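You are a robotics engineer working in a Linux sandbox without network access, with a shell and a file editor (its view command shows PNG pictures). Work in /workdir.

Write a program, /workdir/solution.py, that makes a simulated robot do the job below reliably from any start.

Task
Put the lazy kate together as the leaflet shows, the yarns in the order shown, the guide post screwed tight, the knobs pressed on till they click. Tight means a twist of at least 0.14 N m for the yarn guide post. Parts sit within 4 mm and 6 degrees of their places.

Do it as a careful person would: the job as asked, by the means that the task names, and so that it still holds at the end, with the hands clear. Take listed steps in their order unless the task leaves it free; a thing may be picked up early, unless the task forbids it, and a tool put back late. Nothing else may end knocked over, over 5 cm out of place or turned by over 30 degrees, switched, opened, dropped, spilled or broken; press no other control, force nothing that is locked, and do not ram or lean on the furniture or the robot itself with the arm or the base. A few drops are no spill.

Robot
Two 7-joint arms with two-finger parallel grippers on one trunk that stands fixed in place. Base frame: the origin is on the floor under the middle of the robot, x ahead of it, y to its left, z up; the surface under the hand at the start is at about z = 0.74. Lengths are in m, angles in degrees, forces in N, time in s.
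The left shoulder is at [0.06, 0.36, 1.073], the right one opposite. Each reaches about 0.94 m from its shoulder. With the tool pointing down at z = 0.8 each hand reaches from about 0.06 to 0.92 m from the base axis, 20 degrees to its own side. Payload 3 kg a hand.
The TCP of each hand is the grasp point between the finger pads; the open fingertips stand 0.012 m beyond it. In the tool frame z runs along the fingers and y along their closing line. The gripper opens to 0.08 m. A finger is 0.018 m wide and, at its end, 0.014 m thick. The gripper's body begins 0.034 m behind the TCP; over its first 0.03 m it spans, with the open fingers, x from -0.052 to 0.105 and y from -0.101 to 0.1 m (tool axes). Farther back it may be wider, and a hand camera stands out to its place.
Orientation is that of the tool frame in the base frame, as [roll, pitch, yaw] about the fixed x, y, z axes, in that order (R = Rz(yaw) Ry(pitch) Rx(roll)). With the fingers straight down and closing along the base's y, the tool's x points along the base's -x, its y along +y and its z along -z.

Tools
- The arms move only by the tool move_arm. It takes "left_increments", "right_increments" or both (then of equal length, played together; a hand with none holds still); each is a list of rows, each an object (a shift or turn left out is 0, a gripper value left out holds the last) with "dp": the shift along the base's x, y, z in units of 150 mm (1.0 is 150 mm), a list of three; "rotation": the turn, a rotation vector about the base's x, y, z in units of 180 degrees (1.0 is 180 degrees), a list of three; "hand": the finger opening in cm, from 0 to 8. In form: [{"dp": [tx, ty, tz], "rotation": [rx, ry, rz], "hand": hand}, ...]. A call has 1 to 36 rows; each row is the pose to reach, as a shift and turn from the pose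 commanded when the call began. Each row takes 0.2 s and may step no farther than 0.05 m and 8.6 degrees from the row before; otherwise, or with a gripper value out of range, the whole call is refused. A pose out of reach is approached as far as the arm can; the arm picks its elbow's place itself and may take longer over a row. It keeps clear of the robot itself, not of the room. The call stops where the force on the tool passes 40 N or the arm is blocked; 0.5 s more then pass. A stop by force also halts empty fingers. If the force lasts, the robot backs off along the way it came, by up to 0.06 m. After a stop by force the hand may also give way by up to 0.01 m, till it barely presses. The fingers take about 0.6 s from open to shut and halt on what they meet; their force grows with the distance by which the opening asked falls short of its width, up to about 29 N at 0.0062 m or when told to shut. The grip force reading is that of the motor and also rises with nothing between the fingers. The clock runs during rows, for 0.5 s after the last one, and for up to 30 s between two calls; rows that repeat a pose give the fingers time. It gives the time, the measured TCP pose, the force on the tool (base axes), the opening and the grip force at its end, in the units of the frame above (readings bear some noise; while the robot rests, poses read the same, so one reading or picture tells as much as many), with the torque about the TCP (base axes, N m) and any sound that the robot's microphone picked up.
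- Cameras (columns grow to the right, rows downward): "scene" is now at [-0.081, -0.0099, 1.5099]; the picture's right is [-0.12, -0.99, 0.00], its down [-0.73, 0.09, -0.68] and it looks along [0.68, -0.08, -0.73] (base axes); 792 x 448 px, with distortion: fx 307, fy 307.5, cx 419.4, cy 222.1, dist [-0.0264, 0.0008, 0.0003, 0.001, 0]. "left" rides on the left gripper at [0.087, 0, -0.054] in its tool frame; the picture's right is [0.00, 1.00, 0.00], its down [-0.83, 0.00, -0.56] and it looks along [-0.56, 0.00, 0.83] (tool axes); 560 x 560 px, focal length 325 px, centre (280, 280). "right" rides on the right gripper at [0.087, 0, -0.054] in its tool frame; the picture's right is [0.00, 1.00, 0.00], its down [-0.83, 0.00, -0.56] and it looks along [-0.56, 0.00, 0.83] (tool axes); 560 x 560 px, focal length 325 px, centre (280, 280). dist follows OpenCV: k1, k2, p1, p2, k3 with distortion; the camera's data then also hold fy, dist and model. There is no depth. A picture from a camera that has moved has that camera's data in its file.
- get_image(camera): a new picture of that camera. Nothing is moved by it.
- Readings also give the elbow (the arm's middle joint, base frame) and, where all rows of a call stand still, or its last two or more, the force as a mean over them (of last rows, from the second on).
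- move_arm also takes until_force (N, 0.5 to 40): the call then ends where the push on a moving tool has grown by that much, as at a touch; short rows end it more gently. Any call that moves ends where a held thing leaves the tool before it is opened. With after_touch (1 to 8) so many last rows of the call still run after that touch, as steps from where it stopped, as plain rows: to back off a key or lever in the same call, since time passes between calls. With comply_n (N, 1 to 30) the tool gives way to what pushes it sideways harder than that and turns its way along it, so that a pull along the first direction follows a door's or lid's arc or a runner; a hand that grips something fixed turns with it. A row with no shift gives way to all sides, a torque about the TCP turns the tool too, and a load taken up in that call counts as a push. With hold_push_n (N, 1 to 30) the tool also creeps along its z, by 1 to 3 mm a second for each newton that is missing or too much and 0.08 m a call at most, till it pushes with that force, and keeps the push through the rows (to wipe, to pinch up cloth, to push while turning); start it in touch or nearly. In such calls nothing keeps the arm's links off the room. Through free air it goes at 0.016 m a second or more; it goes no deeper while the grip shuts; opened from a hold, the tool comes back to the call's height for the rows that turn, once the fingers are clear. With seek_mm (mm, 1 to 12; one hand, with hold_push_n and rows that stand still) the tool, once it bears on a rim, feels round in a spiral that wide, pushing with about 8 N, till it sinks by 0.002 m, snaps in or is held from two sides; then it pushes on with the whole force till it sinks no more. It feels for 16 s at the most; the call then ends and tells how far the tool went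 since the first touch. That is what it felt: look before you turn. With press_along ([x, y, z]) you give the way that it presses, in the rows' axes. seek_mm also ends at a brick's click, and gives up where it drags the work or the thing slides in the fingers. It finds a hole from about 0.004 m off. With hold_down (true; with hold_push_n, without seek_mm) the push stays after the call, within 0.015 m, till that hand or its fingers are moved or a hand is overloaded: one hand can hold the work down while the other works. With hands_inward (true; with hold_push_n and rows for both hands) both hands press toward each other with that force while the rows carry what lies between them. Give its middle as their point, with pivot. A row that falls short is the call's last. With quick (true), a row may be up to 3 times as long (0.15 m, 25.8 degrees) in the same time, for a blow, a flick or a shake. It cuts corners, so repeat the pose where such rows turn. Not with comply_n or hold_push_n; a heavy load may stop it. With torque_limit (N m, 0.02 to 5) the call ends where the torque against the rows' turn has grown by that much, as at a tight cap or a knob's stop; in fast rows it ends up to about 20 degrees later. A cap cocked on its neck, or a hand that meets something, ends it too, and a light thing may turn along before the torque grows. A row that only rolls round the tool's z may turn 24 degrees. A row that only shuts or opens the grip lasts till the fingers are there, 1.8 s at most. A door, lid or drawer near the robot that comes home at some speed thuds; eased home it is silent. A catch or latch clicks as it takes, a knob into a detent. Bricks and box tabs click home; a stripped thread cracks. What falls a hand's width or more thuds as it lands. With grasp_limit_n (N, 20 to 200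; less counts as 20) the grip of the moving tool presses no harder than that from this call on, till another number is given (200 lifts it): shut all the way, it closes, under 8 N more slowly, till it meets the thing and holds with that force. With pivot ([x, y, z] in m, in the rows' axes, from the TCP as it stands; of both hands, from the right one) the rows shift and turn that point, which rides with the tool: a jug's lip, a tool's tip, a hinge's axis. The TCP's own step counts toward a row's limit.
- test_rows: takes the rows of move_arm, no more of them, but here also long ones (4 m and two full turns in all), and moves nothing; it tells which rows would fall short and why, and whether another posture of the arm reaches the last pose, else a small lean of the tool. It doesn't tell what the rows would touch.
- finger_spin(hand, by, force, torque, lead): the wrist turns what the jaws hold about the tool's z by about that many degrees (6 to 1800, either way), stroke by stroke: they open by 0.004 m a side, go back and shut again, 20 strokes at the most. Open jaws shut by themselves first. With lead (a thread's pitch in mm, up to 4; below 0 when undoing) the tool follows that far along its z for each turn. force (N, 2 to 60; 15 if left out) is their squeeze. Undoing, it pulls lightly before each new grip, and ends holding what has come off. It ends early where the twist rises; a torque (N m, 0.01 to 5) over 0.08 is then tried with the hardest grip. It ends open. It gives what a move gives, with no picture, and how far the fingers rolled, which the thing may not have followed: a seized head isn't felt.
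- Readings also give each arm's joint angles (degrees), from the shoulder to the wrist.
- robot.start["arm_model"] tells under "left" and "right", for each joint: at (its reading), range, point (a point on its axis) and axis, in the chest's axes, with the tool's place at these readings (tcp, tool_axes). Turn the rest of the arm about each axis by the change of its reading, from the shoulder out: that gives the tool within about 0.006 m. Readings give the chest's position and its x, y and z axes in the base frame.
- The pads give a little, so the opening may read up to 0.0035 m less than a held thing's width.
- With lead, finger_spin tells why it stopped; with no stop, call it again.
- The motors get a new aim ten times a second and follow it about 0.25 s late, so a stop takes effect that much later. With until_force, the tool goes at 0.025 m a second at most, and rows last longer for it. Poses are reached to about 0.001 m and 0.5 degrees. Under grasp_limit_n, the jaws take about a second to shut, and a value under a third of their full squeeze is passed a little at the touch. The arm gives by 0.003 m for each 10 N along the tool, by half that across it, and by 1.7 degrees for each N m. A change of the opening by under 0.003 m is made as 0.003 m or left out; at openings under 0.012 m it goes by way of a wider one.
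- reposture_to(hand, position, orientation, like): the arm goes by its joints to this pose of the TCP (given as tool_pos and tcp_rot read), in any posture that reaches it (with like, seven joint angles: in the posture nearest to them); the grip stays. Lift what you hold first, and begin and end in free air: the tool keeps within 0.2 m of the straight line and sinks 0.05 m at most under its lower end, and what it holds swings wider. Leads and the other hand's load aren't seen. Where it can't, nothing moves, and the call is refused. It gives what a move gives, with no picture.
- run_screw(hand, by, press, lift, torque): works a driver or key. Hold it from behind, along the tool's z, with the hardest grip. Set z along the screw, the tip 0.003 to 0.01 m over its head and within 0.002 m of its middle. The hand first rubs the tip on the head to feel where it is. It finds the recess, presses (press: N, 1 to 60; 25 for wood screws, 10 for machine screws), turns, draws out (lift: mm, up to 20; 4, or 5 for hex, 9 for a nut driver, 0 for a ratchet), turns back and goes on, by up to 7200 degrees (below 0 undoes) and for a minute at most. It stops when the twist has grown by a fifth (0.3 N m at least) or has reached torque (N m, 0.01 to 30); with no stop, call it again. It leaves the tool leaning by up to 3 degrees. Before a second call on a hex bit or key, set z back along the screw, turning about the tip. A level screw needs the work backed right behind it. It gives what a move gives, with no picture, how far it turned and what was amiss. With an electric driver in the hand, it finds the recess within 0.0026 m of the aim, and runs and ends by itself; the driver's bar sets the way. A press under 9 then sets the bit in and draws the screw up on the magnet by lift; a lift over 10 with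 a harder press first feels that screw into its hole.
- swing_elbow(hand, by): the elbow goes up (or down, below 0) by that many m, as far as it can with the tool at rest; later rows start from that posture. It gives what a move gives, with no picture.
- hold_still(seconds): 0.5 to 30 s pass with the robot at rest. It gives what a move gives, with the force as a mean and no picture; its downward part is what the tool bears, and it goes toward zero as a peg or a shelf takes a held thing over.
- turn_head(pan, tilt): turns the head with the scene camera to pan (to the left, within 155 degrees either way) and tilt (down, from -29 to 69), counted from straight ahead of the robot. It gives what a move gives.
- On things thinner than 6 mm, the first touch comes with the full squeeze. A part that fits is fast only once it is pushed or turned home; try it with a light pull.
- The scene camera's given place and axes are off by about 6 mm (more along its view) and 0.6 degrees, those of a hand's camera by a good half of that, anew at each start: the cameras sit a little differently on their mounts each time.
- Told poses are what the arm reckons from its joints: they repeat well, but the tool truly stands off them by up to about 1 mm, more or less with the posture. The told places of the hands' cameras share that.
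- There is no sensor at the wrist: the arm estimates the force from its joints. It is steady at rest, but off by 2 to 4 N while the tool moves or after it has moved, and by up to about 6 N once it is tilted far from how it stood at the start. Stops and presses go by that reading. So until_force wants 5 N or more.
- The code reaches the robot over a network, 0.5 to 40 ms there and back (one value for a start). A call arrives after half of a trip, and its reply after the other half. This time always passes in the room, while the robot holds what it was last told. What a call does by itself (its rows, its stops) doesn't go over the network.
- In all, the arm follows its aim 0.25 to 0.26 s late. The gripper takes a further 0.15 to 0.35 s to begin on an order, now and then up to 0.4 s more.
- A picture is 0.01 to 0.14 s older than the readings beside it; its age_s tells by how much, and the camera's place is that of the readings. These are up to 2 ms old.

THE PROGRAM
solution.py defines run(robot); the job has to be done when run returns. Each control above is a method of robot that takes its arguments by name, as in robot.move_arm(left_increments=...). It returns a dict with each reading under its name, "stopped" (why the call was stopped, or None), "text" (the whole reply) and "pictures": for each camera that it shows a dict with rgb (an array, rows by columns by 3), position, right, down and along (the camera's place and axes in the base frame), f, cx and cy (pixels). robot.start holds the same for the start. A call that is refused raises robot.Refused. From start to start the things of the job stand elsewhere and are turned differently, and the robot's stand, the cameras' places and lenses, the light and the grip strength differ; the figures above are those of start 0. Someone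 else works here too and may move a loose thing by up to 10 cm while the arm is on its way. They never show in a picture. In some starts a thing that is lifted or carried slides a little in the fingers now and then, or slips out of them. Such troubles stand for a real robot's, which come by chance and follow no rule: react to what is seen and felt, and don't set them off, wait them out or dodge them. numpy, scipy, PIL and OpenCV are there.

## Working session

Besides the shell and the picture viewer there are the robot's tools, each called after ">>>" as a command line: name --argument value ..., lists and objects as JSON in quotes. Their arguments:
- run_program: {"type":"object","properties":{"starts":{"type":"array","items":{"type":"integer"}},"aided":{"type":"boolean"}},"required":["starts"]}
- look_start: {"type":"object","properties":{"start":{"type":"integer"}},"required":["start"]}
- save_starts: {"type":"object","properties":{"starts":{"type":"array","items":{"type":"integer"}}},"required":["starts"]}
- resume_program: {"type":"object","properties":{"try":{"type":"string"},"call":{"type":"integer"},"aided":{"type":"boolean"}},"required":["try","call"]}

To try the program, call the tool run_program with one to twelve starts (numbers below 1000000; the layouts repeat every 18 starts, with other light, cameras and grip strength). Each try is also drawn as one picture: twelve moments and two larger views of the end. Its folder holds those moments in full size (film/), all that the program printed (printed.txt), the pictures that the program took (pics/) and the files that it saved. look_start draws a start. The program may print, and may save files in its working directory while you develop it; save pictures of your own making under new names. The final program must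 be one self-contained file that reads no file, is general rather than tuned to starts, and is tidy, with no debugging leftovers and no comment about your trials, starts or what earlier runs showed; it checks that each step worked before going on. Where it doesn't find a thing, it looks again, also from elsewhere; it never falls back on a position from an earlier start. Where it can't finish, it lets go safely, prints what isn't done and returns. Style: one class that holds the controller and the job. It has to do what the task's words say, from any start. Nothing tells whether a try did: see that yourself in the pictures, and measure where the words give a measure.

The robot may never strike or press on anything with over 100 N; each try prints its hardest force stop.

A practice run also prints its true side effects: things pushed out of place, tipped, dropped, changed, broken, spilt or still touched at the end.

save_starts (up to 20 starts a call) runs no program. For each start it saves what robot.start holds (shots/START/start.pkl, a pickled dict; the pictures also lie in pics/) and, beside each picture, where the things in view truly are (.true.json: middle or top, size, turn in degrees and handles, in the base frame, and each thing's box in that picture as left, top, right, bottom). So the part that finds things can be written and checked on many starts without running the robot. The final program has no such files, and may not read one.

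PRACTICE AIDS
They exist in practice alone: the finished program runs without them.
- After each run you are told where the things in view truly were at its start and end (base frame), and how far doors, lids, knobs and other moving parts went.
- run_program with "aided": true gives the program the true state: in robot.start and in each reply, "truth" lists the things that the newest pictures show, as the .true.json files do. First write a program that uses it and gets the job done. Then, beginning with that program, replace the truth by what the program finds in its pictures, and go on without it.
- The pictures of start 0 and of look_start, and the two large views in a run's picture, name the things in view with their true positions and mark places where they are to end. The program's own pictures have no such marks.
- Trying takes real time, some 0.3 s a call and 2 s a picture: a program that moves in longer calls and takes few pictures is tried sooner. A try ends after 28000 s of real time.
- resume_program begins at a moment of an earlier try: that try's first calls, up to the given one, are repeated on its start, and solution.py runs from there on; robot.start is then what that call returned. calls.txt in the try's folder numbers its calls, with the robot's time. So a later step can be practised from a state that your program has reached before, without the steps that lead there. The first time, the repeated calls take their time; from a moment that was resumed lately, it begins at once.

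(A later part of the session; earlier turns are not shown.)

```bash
            self.fastened = True
        return reply

    def play(self, hand, rows, **options):
        return self.call("move_arm", **{f"{hand.name}_increments": rows}, **options)

    def move(self, hand, waypoints, step, gap=None, **options):
        """Move through some poses; tell why the move was stopped, if it was."""
        hand.parked = False
        path = path_through(hand, waypoints, step)
        for first in range(0, len(path), 20):
            rows = rows_for(hand, path[first:first + 20])
            if gap is not None and abs(gap - hand.gap) > 3 * MM:
                rows[0]["hand"] = 100.0 * gap
            if stopped := self.play(hand, rows, **options)["stopped"]:
                return stopped
        return None

    def go(self, hand, waypoints, step, gap=None):
        """Move through free air."""
        stopped = self.move(hand, waypoints, step, gap)
        if stopped or np.linalg.norm(hand.tool.p - waypoints[-1].p) > 10 * MM:
            raise RuntimeError(f"the {hand.name} arm didn't get there: {stopped}")

    def lower(self, hand, waypoints, step, force):
        """Go down through some poses, and stop at what is touched twice at the same height."""
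        touched_at = np.inf
        while self.move(hand, waypoints, step, until_force=force):
            height = hand.tool.p[2]
            if height < waypoints[-1].p[2] + 4 * MM or height > touched_at - MM:
                return
            touched_at = height
            waypoints = [w for w in waypoints if w.p[2] < height]
            self.move(hand, [shifted(hand.tool, 3 * MM * UP)], GENTLE_STEP)

    def grip(self, hand, gap):
        self.play(hand, [{"hand": 100.0 * gap}])

    def reachable(self, hand, waypoints):
        path = path_through(hand, waypoints, 1.0)
        some = [path[i] for i in np.unique(np.linspace(0, len(path) - 1, 36).round().astype(int))]
        reply = self.robot.test_rows(**{f"{hand.name}_increments": rows_for(hand, some)})
        return not any("would fall short" in key for key in reply)

    def set_out(self, hand, plans, gap=None):
        """Go to the first pose of the best plan that the arm can carry out, and give that plan."""
        for other in self.hands:
            if other is not hand:
                self.park(other)
        return self.travel(hand, plans, gap)

    def travel(self, hand, plans, gap):
        scene = self.scene()
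        for plan in islice(plans, 25):
            waypoints = route(scene, hand, plan.poses[0], max(gap or 0.0, hand.gap))
            if waypoints and self.reachable(hand, waypoints + plan.poses[1:]):
                self.go(hand, waypoints, CARRY_STEP if hand.held else TRAVEL_STEP, gap)
                return plan
        raise RuntimeError(f"the {hand.name} hand finds no clear way")

    def park(self, hand):
        if not hand.parked:
            places = [pose([0.40, 0.46 * hand.side, z], attitude(yaw, 0))
                      for z, yaw in product((1.05, 1.0), (0, -40 * hand.side))]
            self.travel(hand, (Record(poses=[place]) for place in places), None)
            hand.parked = True

    def look(self, hand):
        """A picture from a hand's camera, with the hand's own parts marked as hidden."""
        view = make_view(self.call("get_image", camera=hand.name)["pictures"][hand.name], hand.mount)
        view.tool = hand.tool
        if hand.white is not None:
            view.white = hand.white
        for corners in box_corners(hand_boxes(hand.gap)[:5]):
            mask_out(view, to_world(hand.tool, corners))
        return view

    def overview(self, hand, target, yaw, tilt, distance=0.40):
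        self.set_out(hand, overview_plans(hand, target, yaw, tilt, distance), WIDE_OPEN)
        return self.look(hand)

    def close_look(self, hand, target, radius, earlier):
        self.set_out(hand, look_plans(self.scene(), hand, target, radius, earlier), WIDE_OPEN)
        return self.look(hand)

    # ------------------------------------------------------------------------ what is where
    def holder(self):
        return next((hand for hand in self.hands if hand.held), None)

    def nearer_hand(self, point):
        """The hand at work, unless the point is far off for it and the other hand is nearer."""
        return min(self.hands, key=lambda hand: 0.1 * hand.parked
                   + max(np.linalg.norm((point - hand.shoulder)[:2]), 0.62))

    def scene(self):
        seated = [placed(seat.shape, compose(self.base, pose(seat.middle))) for seat in self.filled]
        return make_scene(self.base, self.board, self.leaflet, self.loose + seated)

    def missing(self, shape):
        known = self.loose + self.filled + [hand.held for hand in self.hands if hand.held]
        return sum(thing.shape is shape for thing in known) < shape.count

    def forget(self, part):
        self.loose = [other for other in self.loose if other is not part]

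    def lose_part(self, hand):
        name, hand.held = hand.held.shape.name, None
        self.lost_near.append(hand.tool.p)
        raise RuntimeError(f"the {name} has slipped out of the fingers")

    def find_base(self, hand):
        """Look for the base from above, first where it was last seen."""
        guess = self.base or pose([0.62, -0.05, TABLE_Z + BOARD_HEIGHT + BASE_HEIGHT])
        for aside, yaw in ((0.0, 0), (0.15, 0), (-0.15, 0), (0.0, -50 * hand.side)):
            middle = shifted(guess, np.array([0.0, aside, 0.0]))
            view = self.overview(hand, middle.p, yaw, 15)
            for seat in self.filled:
                guess.filled = seat
            base = find_flat(view, base_edges, middle, (0.18, 0.22), range(-36, 37, 3))
            if base.score > (0.38 if self.filled else 0.5):
                self.base = base
                return
        raise RuntimeError("the base isn't found")

    def calibrate(self, hand):
        """Find how a hand's camera truly sits, from looks at the bushes from several sides."""
        middle = to_world(self.base, BUSHES[1])
        views, pixels = [], []
        for yaw, tilt, distance in CALIBRATION_LOOKS:
            view = self.overview(hand, middle, heading(middle - hand.shoulder) + yaw, tilt, distance)
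            base = find_flat(view, base_edges, self.base, (25 * MM, 25 * MM), range(-3, 4))
            bushes = [fit_bush([view], bush) for bush in to_world(base, BUSHES)]
            if min(bush.score for bush in bushes) > 0.35:
                views.append(view)
                pixels.append(project(view, [bush.p for bush in bushes]))
        if len(views) >= len(CALIBRATION_LOOKS) - 1:
            mount, base, error = calibrate(views, pixels, self.base)
            if error < 0.8:
                hand.mount, self.base = mount, base
                return
        self.find_base(hand)
        raise RuntimeError(f"the {hand.name} camera's pictures of the base don't agree")

    def find_board(self, hand):
        guess = pose(self.base.p - BASE_HEIGHT * UP)
        for yaw in (0, 40, -40):
            view = self.overview(hand, guess.p + [0.08, 0.0, 0.0], yaw, 20, 0.45)
            board = find_flat(view, board_edges, guess, (0.14, 0.14), range(-6, 7))
            if board.score > 0.45:
                self.board = pose([*board.p[:2], guess.p[2]], board.R)
                return view
        raise RuntimeError("the board isn't found")

    def balance_white(self, hand, view):
        """Take the colour of the grey board as this camera's white."""
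        points = to_world(self.board, level_grid((0, 0), BOARD_HALF, 0.0, 5 * MM)).reshape(-1, 3)
        bare = floor_under(self.scene().slabs, points) < self.board.p[2] + MM
        hand.white = np.median(tone_at(view, points[bare & in_sight(view, points)]), axis=0)
        view.white = hand.white

    def read_leaflet(self, hand):
        middle = to_world(self.board, [0.27, 0.0, 0.0]) * [1, 1, 0]
        middle[2] = TABLE_Z + LEAFLET_HALF[0] * np.sin(np.radians(LEAFLET_SLOPE)) + 4 * MM
        guess = pose(middle, self.board.R @ turn("y", -LEAFLET_SLOPE))
        for aside in (0.0, -0.12, 0.12):
            view = self.overview(hand, middle + [0.0, aside, 0.0], 0, -20)
            leaflet = find_flat(view, leaflet_edges, guess, (0.1, 0.2), range(-12, 13, 2))
            if leaflet.score > 0.42 and (yarns := read_yarns(view, leaflet)) is not None:
                self.leaflet, self.yarns = leaflet, yarns
                return
        raise RuntimeError("the leaflet can't be read")

    def add_parts(self, hand, target, yaw, tilt, distance=0.40):
        """Look at a stretch of the table for the kinds of part that are missing."""
        view = self.overview(hand, target, yaw, tilt, distance)
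        if hand.white is None:
            self.balance_white(hand, view)
        for part in self.scene().parts:
            mask_out(view, surface(part), 3)
        middle = view.camera.p + view.camera.R[:, 2] * distance * 0.9
        middle[2] = TABLE_Z
        for shape in (BOBBIN, KNOB, PAD, SPINDLE, POST):
            if self.missing(shape):
                self.loose += spot_parts(view, self.scene(), shape, middle, (0.7 * distance,) * 2)

    def sweep_table(self, hand, looks):
        for x, y, yaw, tilt in looks:
            if any(self.missing(seat.shape) for seat in SEATS):
                self.add_parts(hand, to_world(self.board, [x, y * hand.side, 0.0]),
                               yaw * hand.side, tilt)

    def search(self):
        """Look for missing parts where they were last, and then all over the table."""
        while self.lost_near:
            target = np.r_[self.lost_near.pop()[:2], self.board.p[2]]
            hand = self.nearer_hand(target)
            for yaw in (0, 70, -70):
                if any(self.missing(seat.shape) for seat in SEATS):
                    self.add_parts(hand, target, heading(target - hand.shoulder) + yaw, 18, 0.32)
        for looks in (FIRST_LOOKS, FURTHER_LOOKS):
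            for hand in sorted(self.hands, key=lambda hand: hand.parked):
                self.sweep_table(hand, looks)

    def inspect(self, hand, part):
        """Measure a loose part from close by; give it anew."""
        views, shape = [self.close_look(hand, part.p, part.shape.radius, [])], part.shape
        while len(views) < 4:
            views.append(self.close_look(hand, part.p, shape.radius, views))
            best, lead = refit_part(part, views, self.scene())
            if lead > 0.08 or best.score < 0.25:
                break
        self.forget(part)
        if best.score < 0.3 or best.colour < 0.35:
            self.lost_near.append(part.p)
            raise RuntimeError(f"the {shape.name} isn't where it was seen")
        if shape is not SPINDLE and best.R[2, 2] > np.cos(np.radians(6 if shape is KNOB else 4)):
            best.R = np.eye(3)
        if shape is BOBBIN:
            best.yarn = yarn_of(best, views, self.yarns)
        self.loose.append(best)
        return best

    def follow_base(self, hand, views):
        """Refit the base to some pictures; look for it anew if it has been moved."""
        base = fit_flat(views, base_edges, self.base, 1.5 * MM)
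        if base.score > 0.3 and np.linalg.norm(base.p - self.base.p) < 4 * MM:
            self.base = base
            return
        self.set_out(hand, overview_plans(hand, self.base.p, 0, 15, 0.4))
        raise RuntimeError("the base has been moved")

    # ------------------------------------------------------------------------ taking parts
    def plans_for(self, hand, part, seat):
        """Grasps for a part: straight for its seat if that can be, else by way of a set-down."""
        scene = self.scene()
        if self.blocked is not None:
            yield from indirect_plans(scene, hand, part, self.set_down_plans(seat))
        elif any(any(direct_plans(scene, other, part, seat)) for other in self.hands):
            yield from direct_plans(scene, hand, part, seat)
        else:
            yield from indirect_plans(scene, hand, part, self.set_down_plans(seat))

    def set_down_plans(self, seat):
        if self.blocked is not None:
            return lambda scene, hand, held: aside_plans(scene, hand, held, self.blocked)
        return lambda scene, hand, held: staging_plans(scene, self.hands, hand, held, seat)

    def best_hand(self, part, seat):
        offers = [(plan.cost, hand) for hand in self.hands
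                  for plan in islice(self.plans_for(hand, part, seat), 1)]
        return min(offers, key=lambda offer: offer[0])[1] if offers else None

    def choose(self, seat):
        """The part for a seat: of those that fit, the one that stands straightest and nearest."""
        self.search()
        goal = to_world(self.base, seat.middle)
        parts = [part for part in self.loose if part.shape is seat.shape
                 and (seat.shape is not BOBBIN or part.yarn in (seat.index, None))]
        if not parts:
            raise RuntimeError(f"no {seat.name} is found")
        return min(parts, key=lambda part: np.linalg.norm(part.p - goal) - 0.3 * part.R[2, 2]
                   - (part.yarn == seat.index))

    def fetch(self, seat):
        """Pick up the part for a seat, or else a part that is in its way."""
        self.blocked = None
        part = self.choose(seat)
        part = self.inspect(self.nearer_hand(part.p), part)
        if seat.shape is BOBBIN and part.yarn != seat.index:
            return
        if hand := self.best_hand(part, seat):
            return self.pick_up(hand, part, seat)
        self.blocked = part.p
        for other in self.neighbours(part):
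            other = self.inspect(self.nearer_hand(other.p), other)
            if hand := self.best_hand(other, seat):
                return self.pick_up(hand, other, seat)
        raise RuntimeError(f"the {seat.name} can't be got at")

    def neighbours(self, part):
        """The loose parts near a part, first those without which it could be gripped."""
        def in_the_way(other):
            scene = without(self.scene(), other)
            return any(any(grasp_plans(scene, hand, part, (0, 20, 62, 90))) for hand in self.hands)

        near = [other for other in self.loose if other is not part and other.shape is not SPINDLE
                and np.linalg.norm(other.p - part.p) < 0.17]
        return sorted(near, key=lambda other: np.linalg.norm(other.p - part.p) - in_the_way(other))

    def pick_up(self, hand, part, seat):
        shape = part.shape
        plan = self.set_out(hand, self.plans_for(hand, part, seat), opening_for(shape))
        slack = (np.eye(3), [3 * MM, 3 * MM, 0.4 * MM, 0.5, 0.5, 0.5])
        seen = fit_part(shape, part, [self.look(hand)], slack, reaches=(8.0, 5.0, 3.0, 2.0, 1.5),
                        floor=floor_for(shape, part, self.scene()))
        shift = (seen.p - part.p) * [1, 1, 0]
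        if seen.score < 0.22 or np.linalg.norm(shift) > 3.5 * MM:
            raise RuntimeError(f"the {shape.name} isn't where it was")
        over, grasp = (shifted(tool, shift) for tool in plan.poses)
        self.lower(hand, [shifted(over, -2 * MM * UP), grasp], GENTLE_STEP, 9.0)
        if np.linalg.norm(hand.tool.p - grasp.p) < 2.5 * MM:
            self.grip(hand, 0.0)
            if abs(hand.gap - shape.width + MM) < 4 * MM:
                self.forget(part)
                hand.held, self.fastened = plan.held, False
                self.go(hand, [shifted(grasp, (BUSH_DEPTH + 20 * MM) * UP)], GENTLE_STEP)
                if shape is POST:
                    self.measure_held(hand, [self.look(hand)])
                return
            self.grip(hand, opening_for(shape))
        self.go(hand, [over], GENTLE_STEP)
        raise RuntimeError(f"the fingers didn't get round the {shape.name}")

    def measure_held(self, hand, views):
        """Find how the part lies in the fingers, and mark it as hiding what is behind it."""
        held = fit_held(hand.held, views)
        if held.score > 0.15:
            hand.held = held
        for view in views:
            mask_out(view, to_world(view.tool, surface(hand.held)))

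    # ------------------------------------------------------------------------ placing parts
    def let_go(self, hand, top):
        """Open the fingers, and lift them clear of some height."""
        shape, hand.held = hand.held.shape, None
        self.grip(hand, opening_for(shape))
        self.go(hand, [clear_above(hand.tool, top)], 2 * GENTLE_STEP)

    def set_down(self, hand, plans):
        plan = self.set_out(hand, plans(self.scene(), hand, hand.held))
        self.measure_held(hand, [self.look(hand)])
        touching = holding(hand.held, plan.spot, plan.yaw, plan.lean)
        self.lower(hand, [shifted(touching, 15 * MM * UP), shifted(touching, -MM * UP)],
                   FEELING_STEP, 6.0)
        if hand.tool.p[2] > touching.p[2] + 6 * MM:
            self.go(hand, [plan.poses[0]], GENTLE_STEP)
            raise RuntimeError(f"something is under the {hand.held.shape.name}")
        self.loose.append(plan.after)
        self.let_go(hand, surface(plan.after)[:, 2].max())

    def deliver(self, hand, seat):
        """Put the held part into its seat if it lies right for that, and else set it down."""
        if self.blocked is None and any(insert_plans(self.scene(), hand, hand.held, seat)):
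            self.insert(hand, seat)
        else:
            self.set_down(hand, self.set_down_plans(seat))

    def aim(self, hand, seat):
        """Measure the held part and its seat; give the plan, the seat's mouth and its axis."""
        plan = self.set_out(hand, insert_plans(self.scene(), hand, hand.held, seat))
        views = [self.look(hand)]
        self.go(hand, [plan.poses[1]], CARRY_STEP)
        views.append(self.look(hand))
        self.measure_held(hand, views)
        self.follow_base(hand, views)
        mouth = axis = to_world(self.base, seat.mouth)
        if seat.shape is SPINDLE:
            mouth = axis = fit_bush(views, mouth).p
        elif seat.shape is not POST:
            mouth, score = fit_tip(views, self.base, seat)
        return plan, mouth, axis

    def insert(self, hand, seat):
        plan, mouth, axis = self.aim(hand, seat)
        if abs(slant_of(hand.held)) > seat.shape.slant + 3:
            return
        at_mouth, on_axis = (holding(hand.held, point, plan.yaw) for point in (mouth, axis))
        way = [shifted(at_mouth, -min(plan.depth + 2 * MM, 12 * MM) * UP)]
        if plan.depth > 12 * MM:
            way += [shifted(on_axis, -depth * UP) for depth in (min(plan.depth, 30 * MM), plan.depth)]
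        self.go(hand, [shifted(at_mouth, 18 * MM * UP), shifted(at_mouth, 6 * MM * UP)], 2 * GENTLE_STEP)
        self.lower(hand, [shifted(at_mouth, 4 * MM * UP)] + way, FEELING_STEP, 7.0)
        if at_mouth.p[2] - hand.tool.p[2] < seat.entry:
            self.play(hand, [{}] * 3, hold_push_n=8, seek_mm=3, press_along=[0, 0, -1])
        if at_mouth.p[2] - hand.tool.p[2] < seat.entry:
            self.go(hand, [shifted(at_mouth, 20 * MM * UP)], GENTLE_STEP)
            raise RuntimeError(f"the {seat.name} didn't go in")
        if seat.shape is KNOB:
            self.press(hand, 22.0)
        self.filled.append(seat)
        self.let_go(hand, max(mouth[2], to_world(self.base, seat.middle)[2] + seat.shape.length / 2)
                    + (25 * MM if seat.shape is POST else 0.0))

    def press(self, hand, most):
        """Push down, a little harder each time, until a knob clicks; then ease off."""
        pushes = 0
        while not self.fastened and hand.force[2] < most and pushes < 8:
            self.play(hand, [{"dp": [0.0, 0.0, -1.5 * MM / 0.15]}] * 2)
            pushes += 1
        self.play(hand, [{"dp": [0.0, 0.0, max(hand.force[2], 0.0) * 0.3 * MM / 0.15]}])

    def from_above(self, hand, point, gap):
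        """Take the hand, pointing straight down, to just above a point; give the pose there."""
        tools = [pose(point, attitude(easy_yaw(hand, point) + yaw, 0)) for yaw in (0, 30, -30, 60, -60)]
        plans = (Record(poses=[shifted(tool, 45 * MM * UP), tool]) for tool in tools)
        return self.set_out(hand, plans, gap).poses[1]

    def tighten(self, hand, post):
        """Screw the post down till it takes a twist well above what is asked."""
        grasp = self.from_above(hand, post.p + UP * (POST.grip[0] - POST.length / 2), opening_for(POST))
        self.lower(hand, [grasp], GENTLE_STEP, 9.0)
        for _ in range(4):
            reply = self.call("finger_spin", hand=hand.name, by=1200, lead=1, torque=0.25, force=20)
            if "torque asked for" in str(reply["stopped"]):
                self.fastened = True
                break
        self.grip(hand, opening_for(POST))
        self.go(hand, [shifted(hand.tool, 55 * MM * UP)], 2 * GENTLE_STEP)

    def press_home(self, hand, knob):
        """Press a knob on with the shut fingertips."""
        touching = self.from_above(hand, knob.p + UP * (KNOB.length / 2 + FINGERTIP), 0.0)
        self.lower(hand, [shifted(touching, 8 * MM * UP), shifted(touching, -3 * MM * UP)],
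                   FEELING_STEP, 7.0)
        self.press(hand, 32.0)
        self.go(hand, [shifted(touching, 30 * MM * UP)], 2 * GENTLE_STEP)

    def examine(self, hand, seat):
        """The part in a seat as the pictures show it, or None."""
        middle, views = to_world(self.base, seat.middle), []
        for _ in range(2):
            views.append(self.close_look(hand, middle, max(seat.shape.radius, 15 * MM), views))
        self.follow_base(hand, views)
        home = compose(self.base, pose(seat.middle))
        slack = (np.eye(3), [2 * MM, 2 * MM, 3 * MM, 2.0, 2.0, 0.01])
        fits = [fit_part(seat.shape, shifted(home, rise * MM * UP), views, slack, floor=self.base.p[2])
                for rise in (0, 3, 6)]
        part = max(fits, key=lambda fit: fit.score)
        if seat.shape is BOBBIN:
            part.yarn = yarn_of(part, views, self.yarns)
        return part if part.score > 0.22 and part.colour > 0.3 else None

    def secure(self, seat):
        """Look at the part in a seat; make it fast if it isn't, and else note it as done."""
        hand = self.nearer_hand(to_world(self.base, seat.middle))
        part = self.examine(hand, seat)
        if part is None:
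            self.filled = [other for other in self.filled if other is not seat]
            self.lost_near.append(to_world(self.base, seat.middle))
            raise RuntimeError(f"the {seat.name} isn't in its place")
        off = to_local(self.base, part.p) - seat.middle
        if seat.shape is POST and not (self.fastened and off[2] < 2 * MM):
            self.tighten(hand, pose([*to_world(self.base, STUD)[:2], part.p[2]]))
        elif seat.shape is KNOB and not (self.fastened and off[2] < 2 * MM):
            self.press_home(hand, part)
        elif off[2] > 2.5 * MM:
            raise RuntimeError(f"the {seat.name} doesn't sit right down")
        else:
            self.done.append(seat)

    # ------------------------------------------------------------------------ the steps
    def persist(self, action, finished):
        """Repeat an action until something is finished, and carry on after setbacks."""
        setbacks = 0
        for _ in range(30):
            if finished():
                return
            try:
                action()
            except (RuntimeError, self.robot.Refused) as trouble:
                print(f"Setback: {trouble}")
                setbacks += 1
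                if setbacks > 7:
                    break
        raise RuntimeError("too many setbacks")

    def get_ready(self):
        """Find the base, set up both cameras, and read the leaflet."""
        right, left = self.hands
        if not self.base:
            self.find_base(right)
        elif not right.mount.any():
            self.calibrate(right)
        elif not self.board:
            self.balance_white(right, self.find_board(right))
        elif not self.leaflet:
            self.read_leaflet(right)
            self.sweep_table(right, FIRST_LOOKS)
        else:
            self.calibrate(left)
            self.sweep_table(left, FIRST_LOOKS)

    def advance(self, seat):
        """Do the next thing that a seat needs."""
        if hand := self.holder():
            self.deliver(hand, seat)
        elif any(other is seat for other in self.filled):
            self.secure(seat)
        else:
            self.fetch(seat)

    def assemble(self):
        try:
            self.persist(self.get_ready, self.hands[1].mount.any)
            for seat in SEATS:
                self.persist(lambda: self.advance(seat), lambda: any(s is seat for s in self.done))
                print(f"The {seat.name} is in its place.")
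        except RuntimeError as trouble:
            print(f"Giving up: {trouble}")
        for hand in self.hands:
            self.park(hand)
        left_over = [seat.name for seat in SEATS[len(self.done):]]
        print("Not done: " + ", ".join(left_over) if left_over else "The lazy kate is assembled.")


def run(robot):
    KateAssembler(robot).assemble()
E
cat > dev/debug.py <<'E'


# ======== dev only
import pickle, time, traceback
def _r(v,n=1): return np.round(np.asarray(v,float),n).tolist()
TN={'guide post':'guide post','spindle':'spindle','cork pad':'cork','bobbin':'bobbin','knob':'knob'}
def install(A,save=True):
    A.n=0; A.truth=[]; A.clock=0; A.t0=time.time()
    def log(*a): print(f'[{A.clock:.0f}|{A.n}]',*a)
    A.log=log
    def err(shape,p,R=None):
        c=[t for t in A.truth if TN[shape.name] in t['name']]
        if not c: return ''
        t=min(c,key=lambda t:np.linalg.norm(np.array(t['centre'])-p)); q=p+(R[:,2]*0.010 if shape is POST and R is not None else 0)
        return f"err{_r((q-t['centre'])*1000)} T{t['tilt']}"
    def ds(p): return f"{p.shape.name} {_r(p.p,4)} ax{_r(p.R[:,2],2)} s{getattr(p,'score',0):.2f}/{getattr(p,'colour',0):.2f} y{p.yarn} {err(p.shape,p.p,p.R)}"
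    def wrap(name,after=None,before=None):
        f=getattr(A,name)
        def g(*a,**k):
            if before: before(*a,**k)
            r=f(*a,**k)
            if after: after(r,*a,**k)
            return r
        setattr(A,name,g)
    def wrapg(name,after):
        f=globals()[name]; f=getattr(f,'orig',f)
        def g(*a,**k):
            r=f(*a,**k); after(r,*a,**k); return r
        g.orig=f; globals()[name]=g
    def rd(reply):
        A.clock=reply.get('clock',A.clock)
        if reply.get('truth') and reply.get('pictures'):
            t=reply['truth']; A.truth=t.get('things',t) if isinstance(t,dict) else t
        if reply.get('pictures'): A.pic=reply['pictures']
        ex=[l[:170] for l in reply['text'].split('\n') if l.startswith(('heard','stopped')) or 'seek' in l or 'rolled' in l or 'sank' in l]
        if ex or reply.get('stopped'):
            h=[h for h in A.hands if not h.parked][0]
            log('   !',[e[:110] for e in ex] or str(reply.get('stopped'))[:150],_r(h.tool.p,4),'F',_r(h.force),'gap',h.gap)
    wrap('take_readings',lambda r,reply:rd(reply))
    def sv(v,hand):
        A.n+=1; v.n=A.n
        if save:
            pic=dict(A.pic[hand.name]); pic['rgb']=cv2.imencode('.jpg',np.ascontiguousarray(pic['rgb']),[1,97,cv2.IMWRITE_JPEG_SAMPLING_FACTOR,cv2.IMWRITE_JPEG_SAMPLING_FACTOR_444])[1]
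            pk=lambda p:p and dict(shape=p.shape.name,p=p.p,R=p.R,yarn=p.yarn)
            pr=lambda p:p and (p.p,p.R)
            pickle.dump(dict(pic=pic,mount=hand.mount,white=hand.white,tool=pr(hand.tool),gap=hand.gap,hand=hand.name,held=pk(hand.held),truth=A.truth,base=pr(A.base),board=pr(A.board),leaflet=pr(A.leaflet),parts=[pk(p) for p in A.scene().parts] if A.base else [],yarns=A.yarns),open(f'v{A.n:03d}.pk','wb'))
    wrap('look',sv)
    wrap('find_base',lambda r,h:log('base',_r(A.base.p,4),f'{heading(A.base.R[:,0]):.1f} s{A.base.score:.2f}'))
    wrapg('calibrate',lambda r,v,*a:log('cal',len(v),_r(r[0]*1000),_r(r[1].p,4),f'rms {r[2]:.2f}'))
    wrap('find_board',lambda r,h:log('board',_r(A.board.p,4),_r(heading(A.board.R[:,0]))))
    wrap('read_leaflet',lambda r,h:log('leaflet',_r(A.leaflet.p,3),_r(A.yarns,2)))
    wrapg('spot_parts',lambda r,*a:[log('  spot',ds(p)) for p in r])
    wrapg('refit_part',lambda r,p,v,*a:log('  refit',len(v),ds(r[0]),f'lead {r[1]:.2f}'))
    wrap('inspect',lambda r,h,p:r.shape is BOBBIN and log('  yarn',r.yarn))
    def fh(r,held,views):
        w=compose(views[-1].tool,r); d=turn_between(held,r)
        log('  held',f's{r.score:.2f}',_r(r.p*1000),'d',_r((r.p-held.p)*1000),f'slant {slant_of(r):.1f} (was {slant_of(held):.1f}) roll {np.degrees(r.R[1,2]):.1f}',err(r.shape,w.p,w.R))
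    wrapg('fit_held',fh)
    wrapg('fit_tip',lambda r,v,b,s:log('  tip',_r((r[0]-to_world(b,s.mouth))*1000),f's{r[1]:.2f}'))
    def ff(r,v,e,s,g):
        if g<0.002: log('  base',_r((r.p-s.p)*1000),f'{heading(r.R[:,0]):.2f} s{r.score:.2f} n{r.count}')
    wrapg('fit_flat',ff)
    def lw(r,h,w,step,f): log('  lower: left',_r((h.tool.p-w[-1].p)*1000),'F',_r(h.force),'att',_r(angles_of(h,h.tool),0),h.name)
    wrap('lower',lw)
    wrap('reachable',lambda r,h,w:r or log('  unreachable',h.name,[(_r(x.p,3),_r(angles_of(h,x),0)) for x in w[-2:]]))
    wrap('pick_up',lambda r,h,p,s:log('PICKED',p.shape.name,h.name,'gap',h.gap))
    wrap('set_down',lambda r,h,p:log('SET DOWN',ds(A.loose[-1])))
    wrap('press',lambda r,h,m:log('  pressed',A.fastened,_r(h.tool.p,4),_r(h.force)))
    wrap('examine',lambda r,h,s:log('  exam',r and (ds(r),_r((to_local(A.base,r.p)-s.middle)*1000))))
    wrap('tighten',lambda r,h,p:log('  tightened',A.fastened))
    wrapg('fit_eyelet',lambda r,p,v:None)
def run(robot):
    A=KateAssembler(robot); install(A)
    try: A.assemble()
    except Exception: traceback.print_exc(file=__import__('sys').stdout)
    print('clock',A.clock,'pics',A.n,'real',round(time.time()-A.t0)); print('\n'*3)
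E
cat > dev/build.sh <<'E'
#!/bin/sh
cd /workdir; if [ "$1" = final ]; then cat src/*.py > solution.py; else cat src/*.py dev/debug.py $1 > solution.py; fi; python3 -c "import ast;ast.parse(open('solution.py').read())"; wc -l solution.py
E
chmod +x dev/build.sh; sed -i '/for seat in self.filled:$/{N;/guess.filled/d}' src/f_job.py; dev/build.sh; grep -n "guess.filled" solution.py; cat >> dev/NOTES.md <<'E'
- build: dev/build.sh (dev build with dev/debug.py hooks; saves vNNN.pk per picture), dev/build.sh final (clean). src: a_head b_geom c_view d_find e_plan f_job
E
```

```text
1724 solution.py
```

>>> run_program --starts '[12]' --aided true

```text
start 12: the program ran to its end; ended at 782 s after 663 calls; force stops 0; side effects: none; picture: runs/011_start12/film.png
truly, at the start (base frame, m): steel spindle middle [0.785, 0.095, 0.814], turned -90.0 degrees; cork brake pad middle [0.599, 0.246, 0.752], turned -94.0 degrees; red yarn bobbin middle [0.554, -0.314, 0.788], turned 119.0 degrees; steel spindle middle [0.785, 0.15, 0.814], turned -90.0 degrees; cork brake pad middle [0.857, 0.243, 0.751], turned -146.0 degrees; white yarn bobbin middle [0.767, -0.497, 0.788], turned 102.0 degrees; steel spindle middle [0.785, 0.205, 0.814], turned -90.0 degrees; cork brake pad middle [0.746, 0.275, 0.752], turned -41.0 degrees; blue yarn bobbin middle [0.687, -0.461, 0.788], turned -66.0 degrees; end knob middle [0.712, 0.137, 0.759], turned 22.0 degrees; end knob middle [0.576, 0.118, 0.759], turned 54.0 degrees; end knob middle [0.84, 0.141, 0.759], turned -112.0 degrees; yarn guide post middle [0.599, -0.444, 0.761], turned -126.0 degrees; kate base middle [0.675, -0.12, 0.77], turned -90.0 degrees; grey work board middle [0.695, -0.12, 0.757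], turned -90.0 degrees
truly, at the end (base frame, m): steel spindle middle [0.785, 0.095, 0.814], turned -90.0 degrees; cork brake pad middle [0.599, 0.246, 0.752], turned -94.0 degrees; red yarn bobbin middle [0.554, -0.314, 0.788], turned 119.0 degrees; steel spindle middle [0.785, 0.15, 0.814], turned -90.0 degrees; cork brake pad middle [0.857, 0.243, 0.751], turned -146.0 degrees; white yarn bobbin middle [0.767, -0.497, 0.788], turned 102.0 degrees; steel spindle middle [0.785, 0.205, 0.814], turned -90.0 degrees; cork brake pad middle [0.746, 0.275, 0.752], turned -41.0 degrees; blue yarn bobbin middle [0.687, -0.461, 0.788], turned -66.0 degrees; end knob middle [0.712, 0.137, 0.759], turned 22.0 degrees; end knob middle [0.576, 0.118, 0.759], turned 54.0 degrees; end knob middle [0.84, 0.141, 0.759], turned -112.0 degrees; yarn guide post middle [0.599, -0.444, 0.761], turned -126.0 degrees
0.95] s0.65/0.98 yNone err[-0.8, -0.0, -0.9] T17
[77|19]   spot spindle [0.7855, 0.2054, 0.8159] ax[-0.04, -0.01, 1.0] s0.59/1.00 yNone err[0.5, 0.4, 1.9] T0
[98|25] cal 6 [4.3, 4.9, -2.5, 5.2, 6.2, -0.1] [0.6737, -0.1195, 0.7775] rms 0.28
[126|33] cal 6 [3.3, 4.4, -2.2, 3.7, 10.2, -3.4] [0.6738, -0.1195, 0.7772] rms 0.27
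[154|41] cal 6 [4.1, 4.4, -2.4, 3.6, 7.3, -2.5] [0.6738, -0.1196, 0.7775] rms 0.23
[183|49] cal 6 [4.3, 4.3, -2.5, 2.8, 6.6, -1.4] [0.6739, -0.1195, 0.7776] rms 0.29
[212|57] cal 6 [3.9, 4.8, -2.5, 5.0, 8.2, -2.4] [0.6739, -0.1195, 0.7776] rms 0.19
[241|65] cal 6 [4.1, 4.3, -2.2, 3.9, 7.3, 0.6] [0.6738, -0.1196, 0.7772] rms 0.20
[270|73] cal 6 [3.4, 4.1, -2.2, 3.4, 10.3, -3.2] [0.6738, -0.1194, 0.7772] rms 0.17
[298|81] cal 6 [3.6, 4.2, -2.5, 2.8, 9.4, -1.1] [0.6738, -0.1195, 0.7775] rms 0.17
[327|89] cal 6 [3.8, 4.6, -2.4, 4.2, 8.5, -2.6] [0.6738, -0.1195, 0.7775] rms 0.22
[355|97] cal 6 [3.5, 4.7, -2.6, 4.9, 9.6, -2.7] [0.6739, -0.1195, 0.7776] rms 0.26
[383|105] cal 6 [3.7, 4.4, -2.3, 3.7, 8.4, -0.7] [0.6738, -0.1196, 0.7775] rms 0.14
[411|113] cal 6 [3.8, 4.4, -2.2, 4.4, 8.1, -2.6] [0.6739, -0.1195, 0.7772] rms 0.14
[438|121] cal 6 [3.8, 4.5, -2.7, 3.8, 8.3, -2.5] [0.6738, -0.1194, 0.7778] rms 0.16
[465|129] cal 6 [3.7, 4.4, -2.4, 3.8, 9.0, 0.1] [0.6739, -0.1194, 0.7774] rms 0.21
[492|137] cal 6 [3.7, 3.8, -2.6, 1.8, 9.2, 0.0] [0.6738, -0.1193, 0.7776] rms 0.16
[519|145] cal 6 [3.4, 4.5, -2.8, 3.9, 10.4, -2.8] [0.6739, -0.1193, 0.7777] rms 0.18
[547|153] cal 6 [3.9, 3.9, -2.0, 3.3, 8.3, -3.9] [0.6739, -0.1194, 0.7769] rms 0.14
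[575|161] cal 6 [3.1, 4.5, -2.6, 4.6, 11.3, -4.0] [0.6739, -0.1192, 0.7774] rms 0.25
[603|169] cal 6 [3.8, 4.3, -2.5, 3.3, 8.6, -0.7] [0.674, -0.1194, 0.7774] rms 0.16
[630|177] cal 6 [3.8, 4.3, -2.3, 3.1, 8.9, -3.4] [0.6739, -0.1194, 0.7774] rms 0.20
[658|185] cal 6 [3.7, 4.9, -2.5, 5.5, 9.1, -1.9] [0.674, -0.1193, 0.7775] rms 0.23
[684|193] cal 6 [3.4, 5.0, -2.8, 5.9, 10.3, -4.8] [0.674, -0.1193, 0.7777] rms 0.26
[711|201] cal 6 [3.8, 4.6, -2.2, 5.1, 8.6, -1.5] [0.6739, -0.1194, 0.7772] rms 0.16
[738|209] cal 6 [3.8, 4.7, -2.5, 5.2, 8.3, -2.2] [0.6739, -0.1193, 0.7774] rms 0.23
[766|217] cal 6 [3.9, 4.5, -2.6, 3.6, 7.9, 0.3] [0.6738, -0.1194, 0.7776] rms 0.15
Giving up: too many setbacks
Not done: guide post, right spindle, middle spindle, left spindle, right cork pad, middle cork pad, left cork pad, right bobbin, middle bobbin, left bobbin, right knob, middle knob, left knob
clock 781.7 pics 219 real 998
```

```bash
cd /workdir; head -24 runs/011_start12/printed.txt; sed -i 's/self.persist(self.get_ready, self.hands\[1\].mount.any)/self.persist(self.get_ready, lambda: self.hands[1].mount.any())/' src/f_job.py; rm runs/011_start12/v0[3-9]*.pk runs/011_start12/v[12]*.pk; du -sh runs/011_start12 runs; df -h /workdir | tail -1; dev/build.sh; wc -l src/*.py
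```

```text
[4|1] base [0.677, -0.1242, 0.7747] -0.2 s0.76
[22|7] cal 6 [4.4, -0.1, -4.2, 1.4, -0.1, 0.1] [0.6742, -0.1194, 0.7778] rms 0.16
[26|8] board [0.6948, -0.1199, 0.7483] -0.1
[29|9] leaflet [0.959, -0.21, 0.876] [[0.7, 0.05], [0.08, 0.12], [-0.05, -0.22]]
[33|10]   spot bobbin [0.5528, -0.3143, 0.7863] ax[0.01, 0.02, 1.0] s0.63/0.83 yNone err[-1.2, -0.3, -1.7] T0
[33|10]   spot bobbin [0.6863, -0.4604, 0.7881] ax[-0.0, 0.01, 1.0] s0.61/0.91 yNone err[-0.7, 0.6, 0.1] T0
[33|10]   spot guide post [0.6069, -0.448, 0.7617] ax[-0.81, 0.59, -0.01] s0.71/0.77 yNone err[-0.2, 1.9, 0.6] T91
[43|11]   spot bobbin [0.7666, -0.4968, 0.788] ax[-0.0, 0.0, 1.0] s0.65/0.88 yNone err[-0.4, 0.2, 0.0] T0
[68|17] cal 6 [3.8, 4.1, -2.5, 2.9, 8.4, -1.1] [0.6737, -0.1196, 0.7775] rms 0.16
[71|18]   spot knob [0.5749, 0.1186, 0.7586] ax[0.02, -0.15, 0.99] s0.88/0.73 yNone err[-1.1, 0.6, -0.4] T0
[71|18]   spot knob [0.7101, 0.1355, 0.7601] ax[-0.01, -1.0, 0.02] s0.65/0.78 yNone err[-1.9, -1.5, 1.1] T0
[71|18]   spot cork pad [0.5984, 0.2468, 0.7523] ax[-0.0, 0.01, 1.0] s0.77/0.99 yNone err[-0.6, 0.8, 0.3] T0
[71|18]   spot cork pad [0.7442, 0.2719, 0.7574] ax[-0.06, 0.05, 1.0] s0.59/0.98 yNone err[-1.8, -3.1, 5.4] T0
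[71|18]   spot spindle [0.7866, 0.0965, 0.8159] ax[-0.01, -0.0, 1.0] s0.59/1.00 yNone err[1.6, 1.5, 1.9] T0
[77|19]   spot knob [0.8388, 0.1404, 0.759] ax[-0.03, 0.04, 1.0] s0.63/0.56 yNone err[-1.2, -0.6, -0.0] T0
[77|19]   spot cork pad [0.8562, 0.243, 0.7501] ax[0.3, 0.02, 0.95] s0.65/0.98 yNone err[-0.8, -0.0, -0.9] T17
[77|19]   spot spindle [0.7855, 0.2054, 0.8159] ax[-0.04, -0.01, 1.0] s0.59/1.00 yNone err[0.5, 0.4, 1.9] T0
[98|25] cal 6 [4.3, 4.9, -2.5, 5.2, 6.2, -0.1] [0.6737, -0.1195, 0.7775] rms 0.28
[126|33] cal 6 [3.3, 4.4, -2.2, 3.7, 10.2, -3.4] [0.6738, -0.1195, 0.7772] rms 0.27
[154|41] cal 6 [4.1, 4.4, -2.4, 3.6, 7.3, -2.5] [0.6738, -0.1196, 0.7775] rms 0.23
[183|49] cal 6 [4.3, 4.3, -2.5, 2.8, 6.6, -1.4] [0.6739, -0.1195, 0.7776] rms 0.29
[212|57] cal 6 [3.9, 4.8, -2.5, 5.0, 8.2, -2.4] [0.6739, -0.1195, 0.7776] rms 0.19
[241|65] cal 6 [4.1, 4.3, -2.2, 3.9, 7.3, 0.6] [0.6738, -0.1196, 0.7772] rms 0.20
[270|73] cal 6 [3.4, 4.1, -2.2, 3.4, 10.3, -3.2] [0.6738, -0.1194, 0.7772] rms 0.17
99M	runs/011_start12
889M	runs
/dev/vda        252G  2.4G   79G   3% /
1724 solution.py
  108 src/a_head.py
  223 src/b_geom.py
  142 src/c_view.py
  227 src/d_find.py
  394 src/e_plan.py
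  554 src/f_job.py
 1648 total
```

>>> run_program --starts '[12]' --aided true

```text
start 12: the program ran to its end; ended at 980 s after 592 calls; force stops 0; side effects: kate knob1 is still touched; picture: runs/012_start12/film.png
truly, at the start (base frame, m): steel spindle middle [0.785, 0.095, 0.814], turned -90.0 degrees; cork brake pad middle [0.599, 0.246, 0.752], turned -94.0 degrees; red yarn bobbin middle [0.554, -0.314, 0.788], turned 119.0 degrees; steel spindle middle [0.785, 0.15, 0.814], turned -90.0 degrees; cork brake pad middle [0.857, 0.243, 0.751], turned -146.0 degrees; white yarn bobbin middle [0.767, -0.497, 0.788], turned 102.0 degrees; steel spindle middle [0.785, 0.205, 0.814], turned -90.0 degrees; cork brake pad middle [0.746, 0.275, 0.752], turned -41.0 degrees; blue yarn bobbin middle [0.687, -0.461, 0.788], turned -66.0 degrees; end knob middle [0.712, 0.137, 0.759], turned 22.0 degrees; end knob middle [0.576, 0.118, 0.759], turned 54.0 degrees; end knob middle [0.84, 0.141, 0.759], turned -112.0 degrees; yarn guide post middle [0.599, -0.444, 0.761], turned -126.0 degrees; kate base middle [0.675, -0.12, 0.77], turned -90.0 degrees; grey work board middle [0.695, -0.12, 0.757], turned -90.0 degrees
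truly, at the end (base frame, m): cork brake pad middle [0.696, -0.215, 0.782], turned -95.0 degrees; red yarn bobbin middle [0.698, -0.025, 0.827], turned 148.0 degrees; steel spindle middle [0.697, -0.121, 0.819], turned -137.0 degrees; cork brake pad middle [0.697, -0.025, 0.782], turned -136.0 degrees; white yarn bobbin middle [0.697, -0.121, 0.827], turned 132.0 degrees; cork brake pad middle [0.696, -0.12, 0.782], turned 4.0 degrees; blue yarn bobbin middle [0.696, -0.215, 0.827], turned -67.0 degrees; end knob middle [0.696, -0.215, 0.883], turned -6.0 degrees; end knob middle [0.4, -0.46, 1.048], turned 39.0 degrees; end knob middle [0.84, 0.141, 0.759], turned -112.0 degrees; yarn guide post middle [0.627, -0.12, 0.816], turned 75.0 degrees
.9 err[-1.1, 1.4, -0.8] T3
[875|120]   base [0.1, -0.1, -0.1] -0.23 s0.32 n548
[875|120]   tip [-0.2, 0.0, -0.1] s0.59
[880|120]   lower: left [0.6, 0.0, 2.2] F [0.6, 1.1, 3.3] att [-0.0, -5.0, 1.0] right
[884|120]    ! ['heard: snap'] [0.6964, -0.2151, 0.887] F [-1.3, 1.4, 15.1] gap 0.0239
[885|120]   pressed True [0.696, -0.2153, 0.887] [-0.9, 1.4, 7.0]
[893|122]   base [0.3, -0.2, -0.1] -0.26 s0.38 n683
[893|122]   exam ('knob [0.6957, -0.2144, 0.8824] ax[0.0, 0.0, 1.0] s0.81/0.69 yNone err[-0.3, 0.6, -0.6] T0', [0.1, 0.1, -0.7])
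The right knob is in its place.
[900|124]   refit 2 knob [0.5753, 0.1188, 0.7582] ax[0.04, 0.01, 1.0] s0.75/0.66 yNone err[-0.7, 0.8, -0.8] T0 lead 0.30
[908|125]   lower: left [-0.1, 0.7, 0.5] F [0.9, -0.1, 0.2] att [15.0, -0.0, 0.0] right
[911|125] PICKED knob right gap 0.0238
[918|127]   held s0.64 [0.6, 1.0, 2.8] d [0.6, 1.0, -0.6] slant 0.5 (was 0.0) roll 0.2 err[-0.5, 0.8, -0.2] T0
[918|127]   base [-0.3, 0.2, -0.4] -0.20 s0.25 n646
Setback: the base has been moved
[926|129]   held s0.64 [0.7, 1.2, 2.6] d [0.1, 0.1, -0.2] slant -0.1 (was 0.5) roll -0.0 err[-1.3, 1.3, -0.3] T0
[926|129]   base [-0.2, 0.2, -0.4] -0.22 s0.27 n647
Setback: the base has been moved
[933|131]   held s0.67 [0.9, 1.1, 2.7] d [0.2, -0.1, 0.1] slant -0.1 (was -0.1) roll -0.0 err[-1.1, 0.6, -0.6] T0
[933|131]   base [-0.3, 0.2, -0.6] -0.22 s0.28 n645
Setback: the base has been moved
[941|133]   held s0.60 [0.8, 1.3, 2.7] d [-0.1, 0.2, 0.0] slant -0.2 (was -0.1) roll 0.0 err[-1.2, 0.9, -0.4] T0
[941|133]   base [-0.4, 0.2, -0.3] -0.23 s0.29 n646
Setback: the base has been moved
[948|135]   held s0.54 [0.8, 1.4, 2.7] d [-0.0, 0.1, 0.0] slant 0.2 (was -0.2) roll -0.3 err[-1.1, 1.4, -0.1] T1
[948|135]   base [-0.4, 0.2, -0.6] -0.22 s0.27 n640
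Setback: the base has been moved
[956|137]   held s0.71 [1.0, 1.1, 2.6] d [0.2, -0.3, -0.1] slant -0.1 (was 0.2) roll -0.3 err[-1.6, 0.6, 0.1] T0
[956|137]   base [-0.4, -0.0, -0.4] -0.25 s0.28 n643
Setback: the base has been moved
[964|139]   held s0.57 [0.9, 1.2, 2.8] d [-0.1, 0.1, 0.2] slant 0.4 (was -0.1) roll -0.5 err[-1.8, 0.8, 0.0] T0
[964|139]   base [-0.4, 0.1, -0.7] -0.22 s0.27 n643
Setback: the base has been moved
[971|141]   held s0.50 [1.1, 0.9, 2.3] d [0.2, -0.3, -0.5] slant 0.8 (was 0.4) roll -0.4 err[-1.9, 0.8, -0.0] T1
[971|141]   base [-0.1, -0.0, -0.4] -0.23 s0.26 n644
Setback: the base has been moved
Giving up: too many setbacks
Not done: middle knob, left knob
clock 979.5 pics 141 real 1673
```

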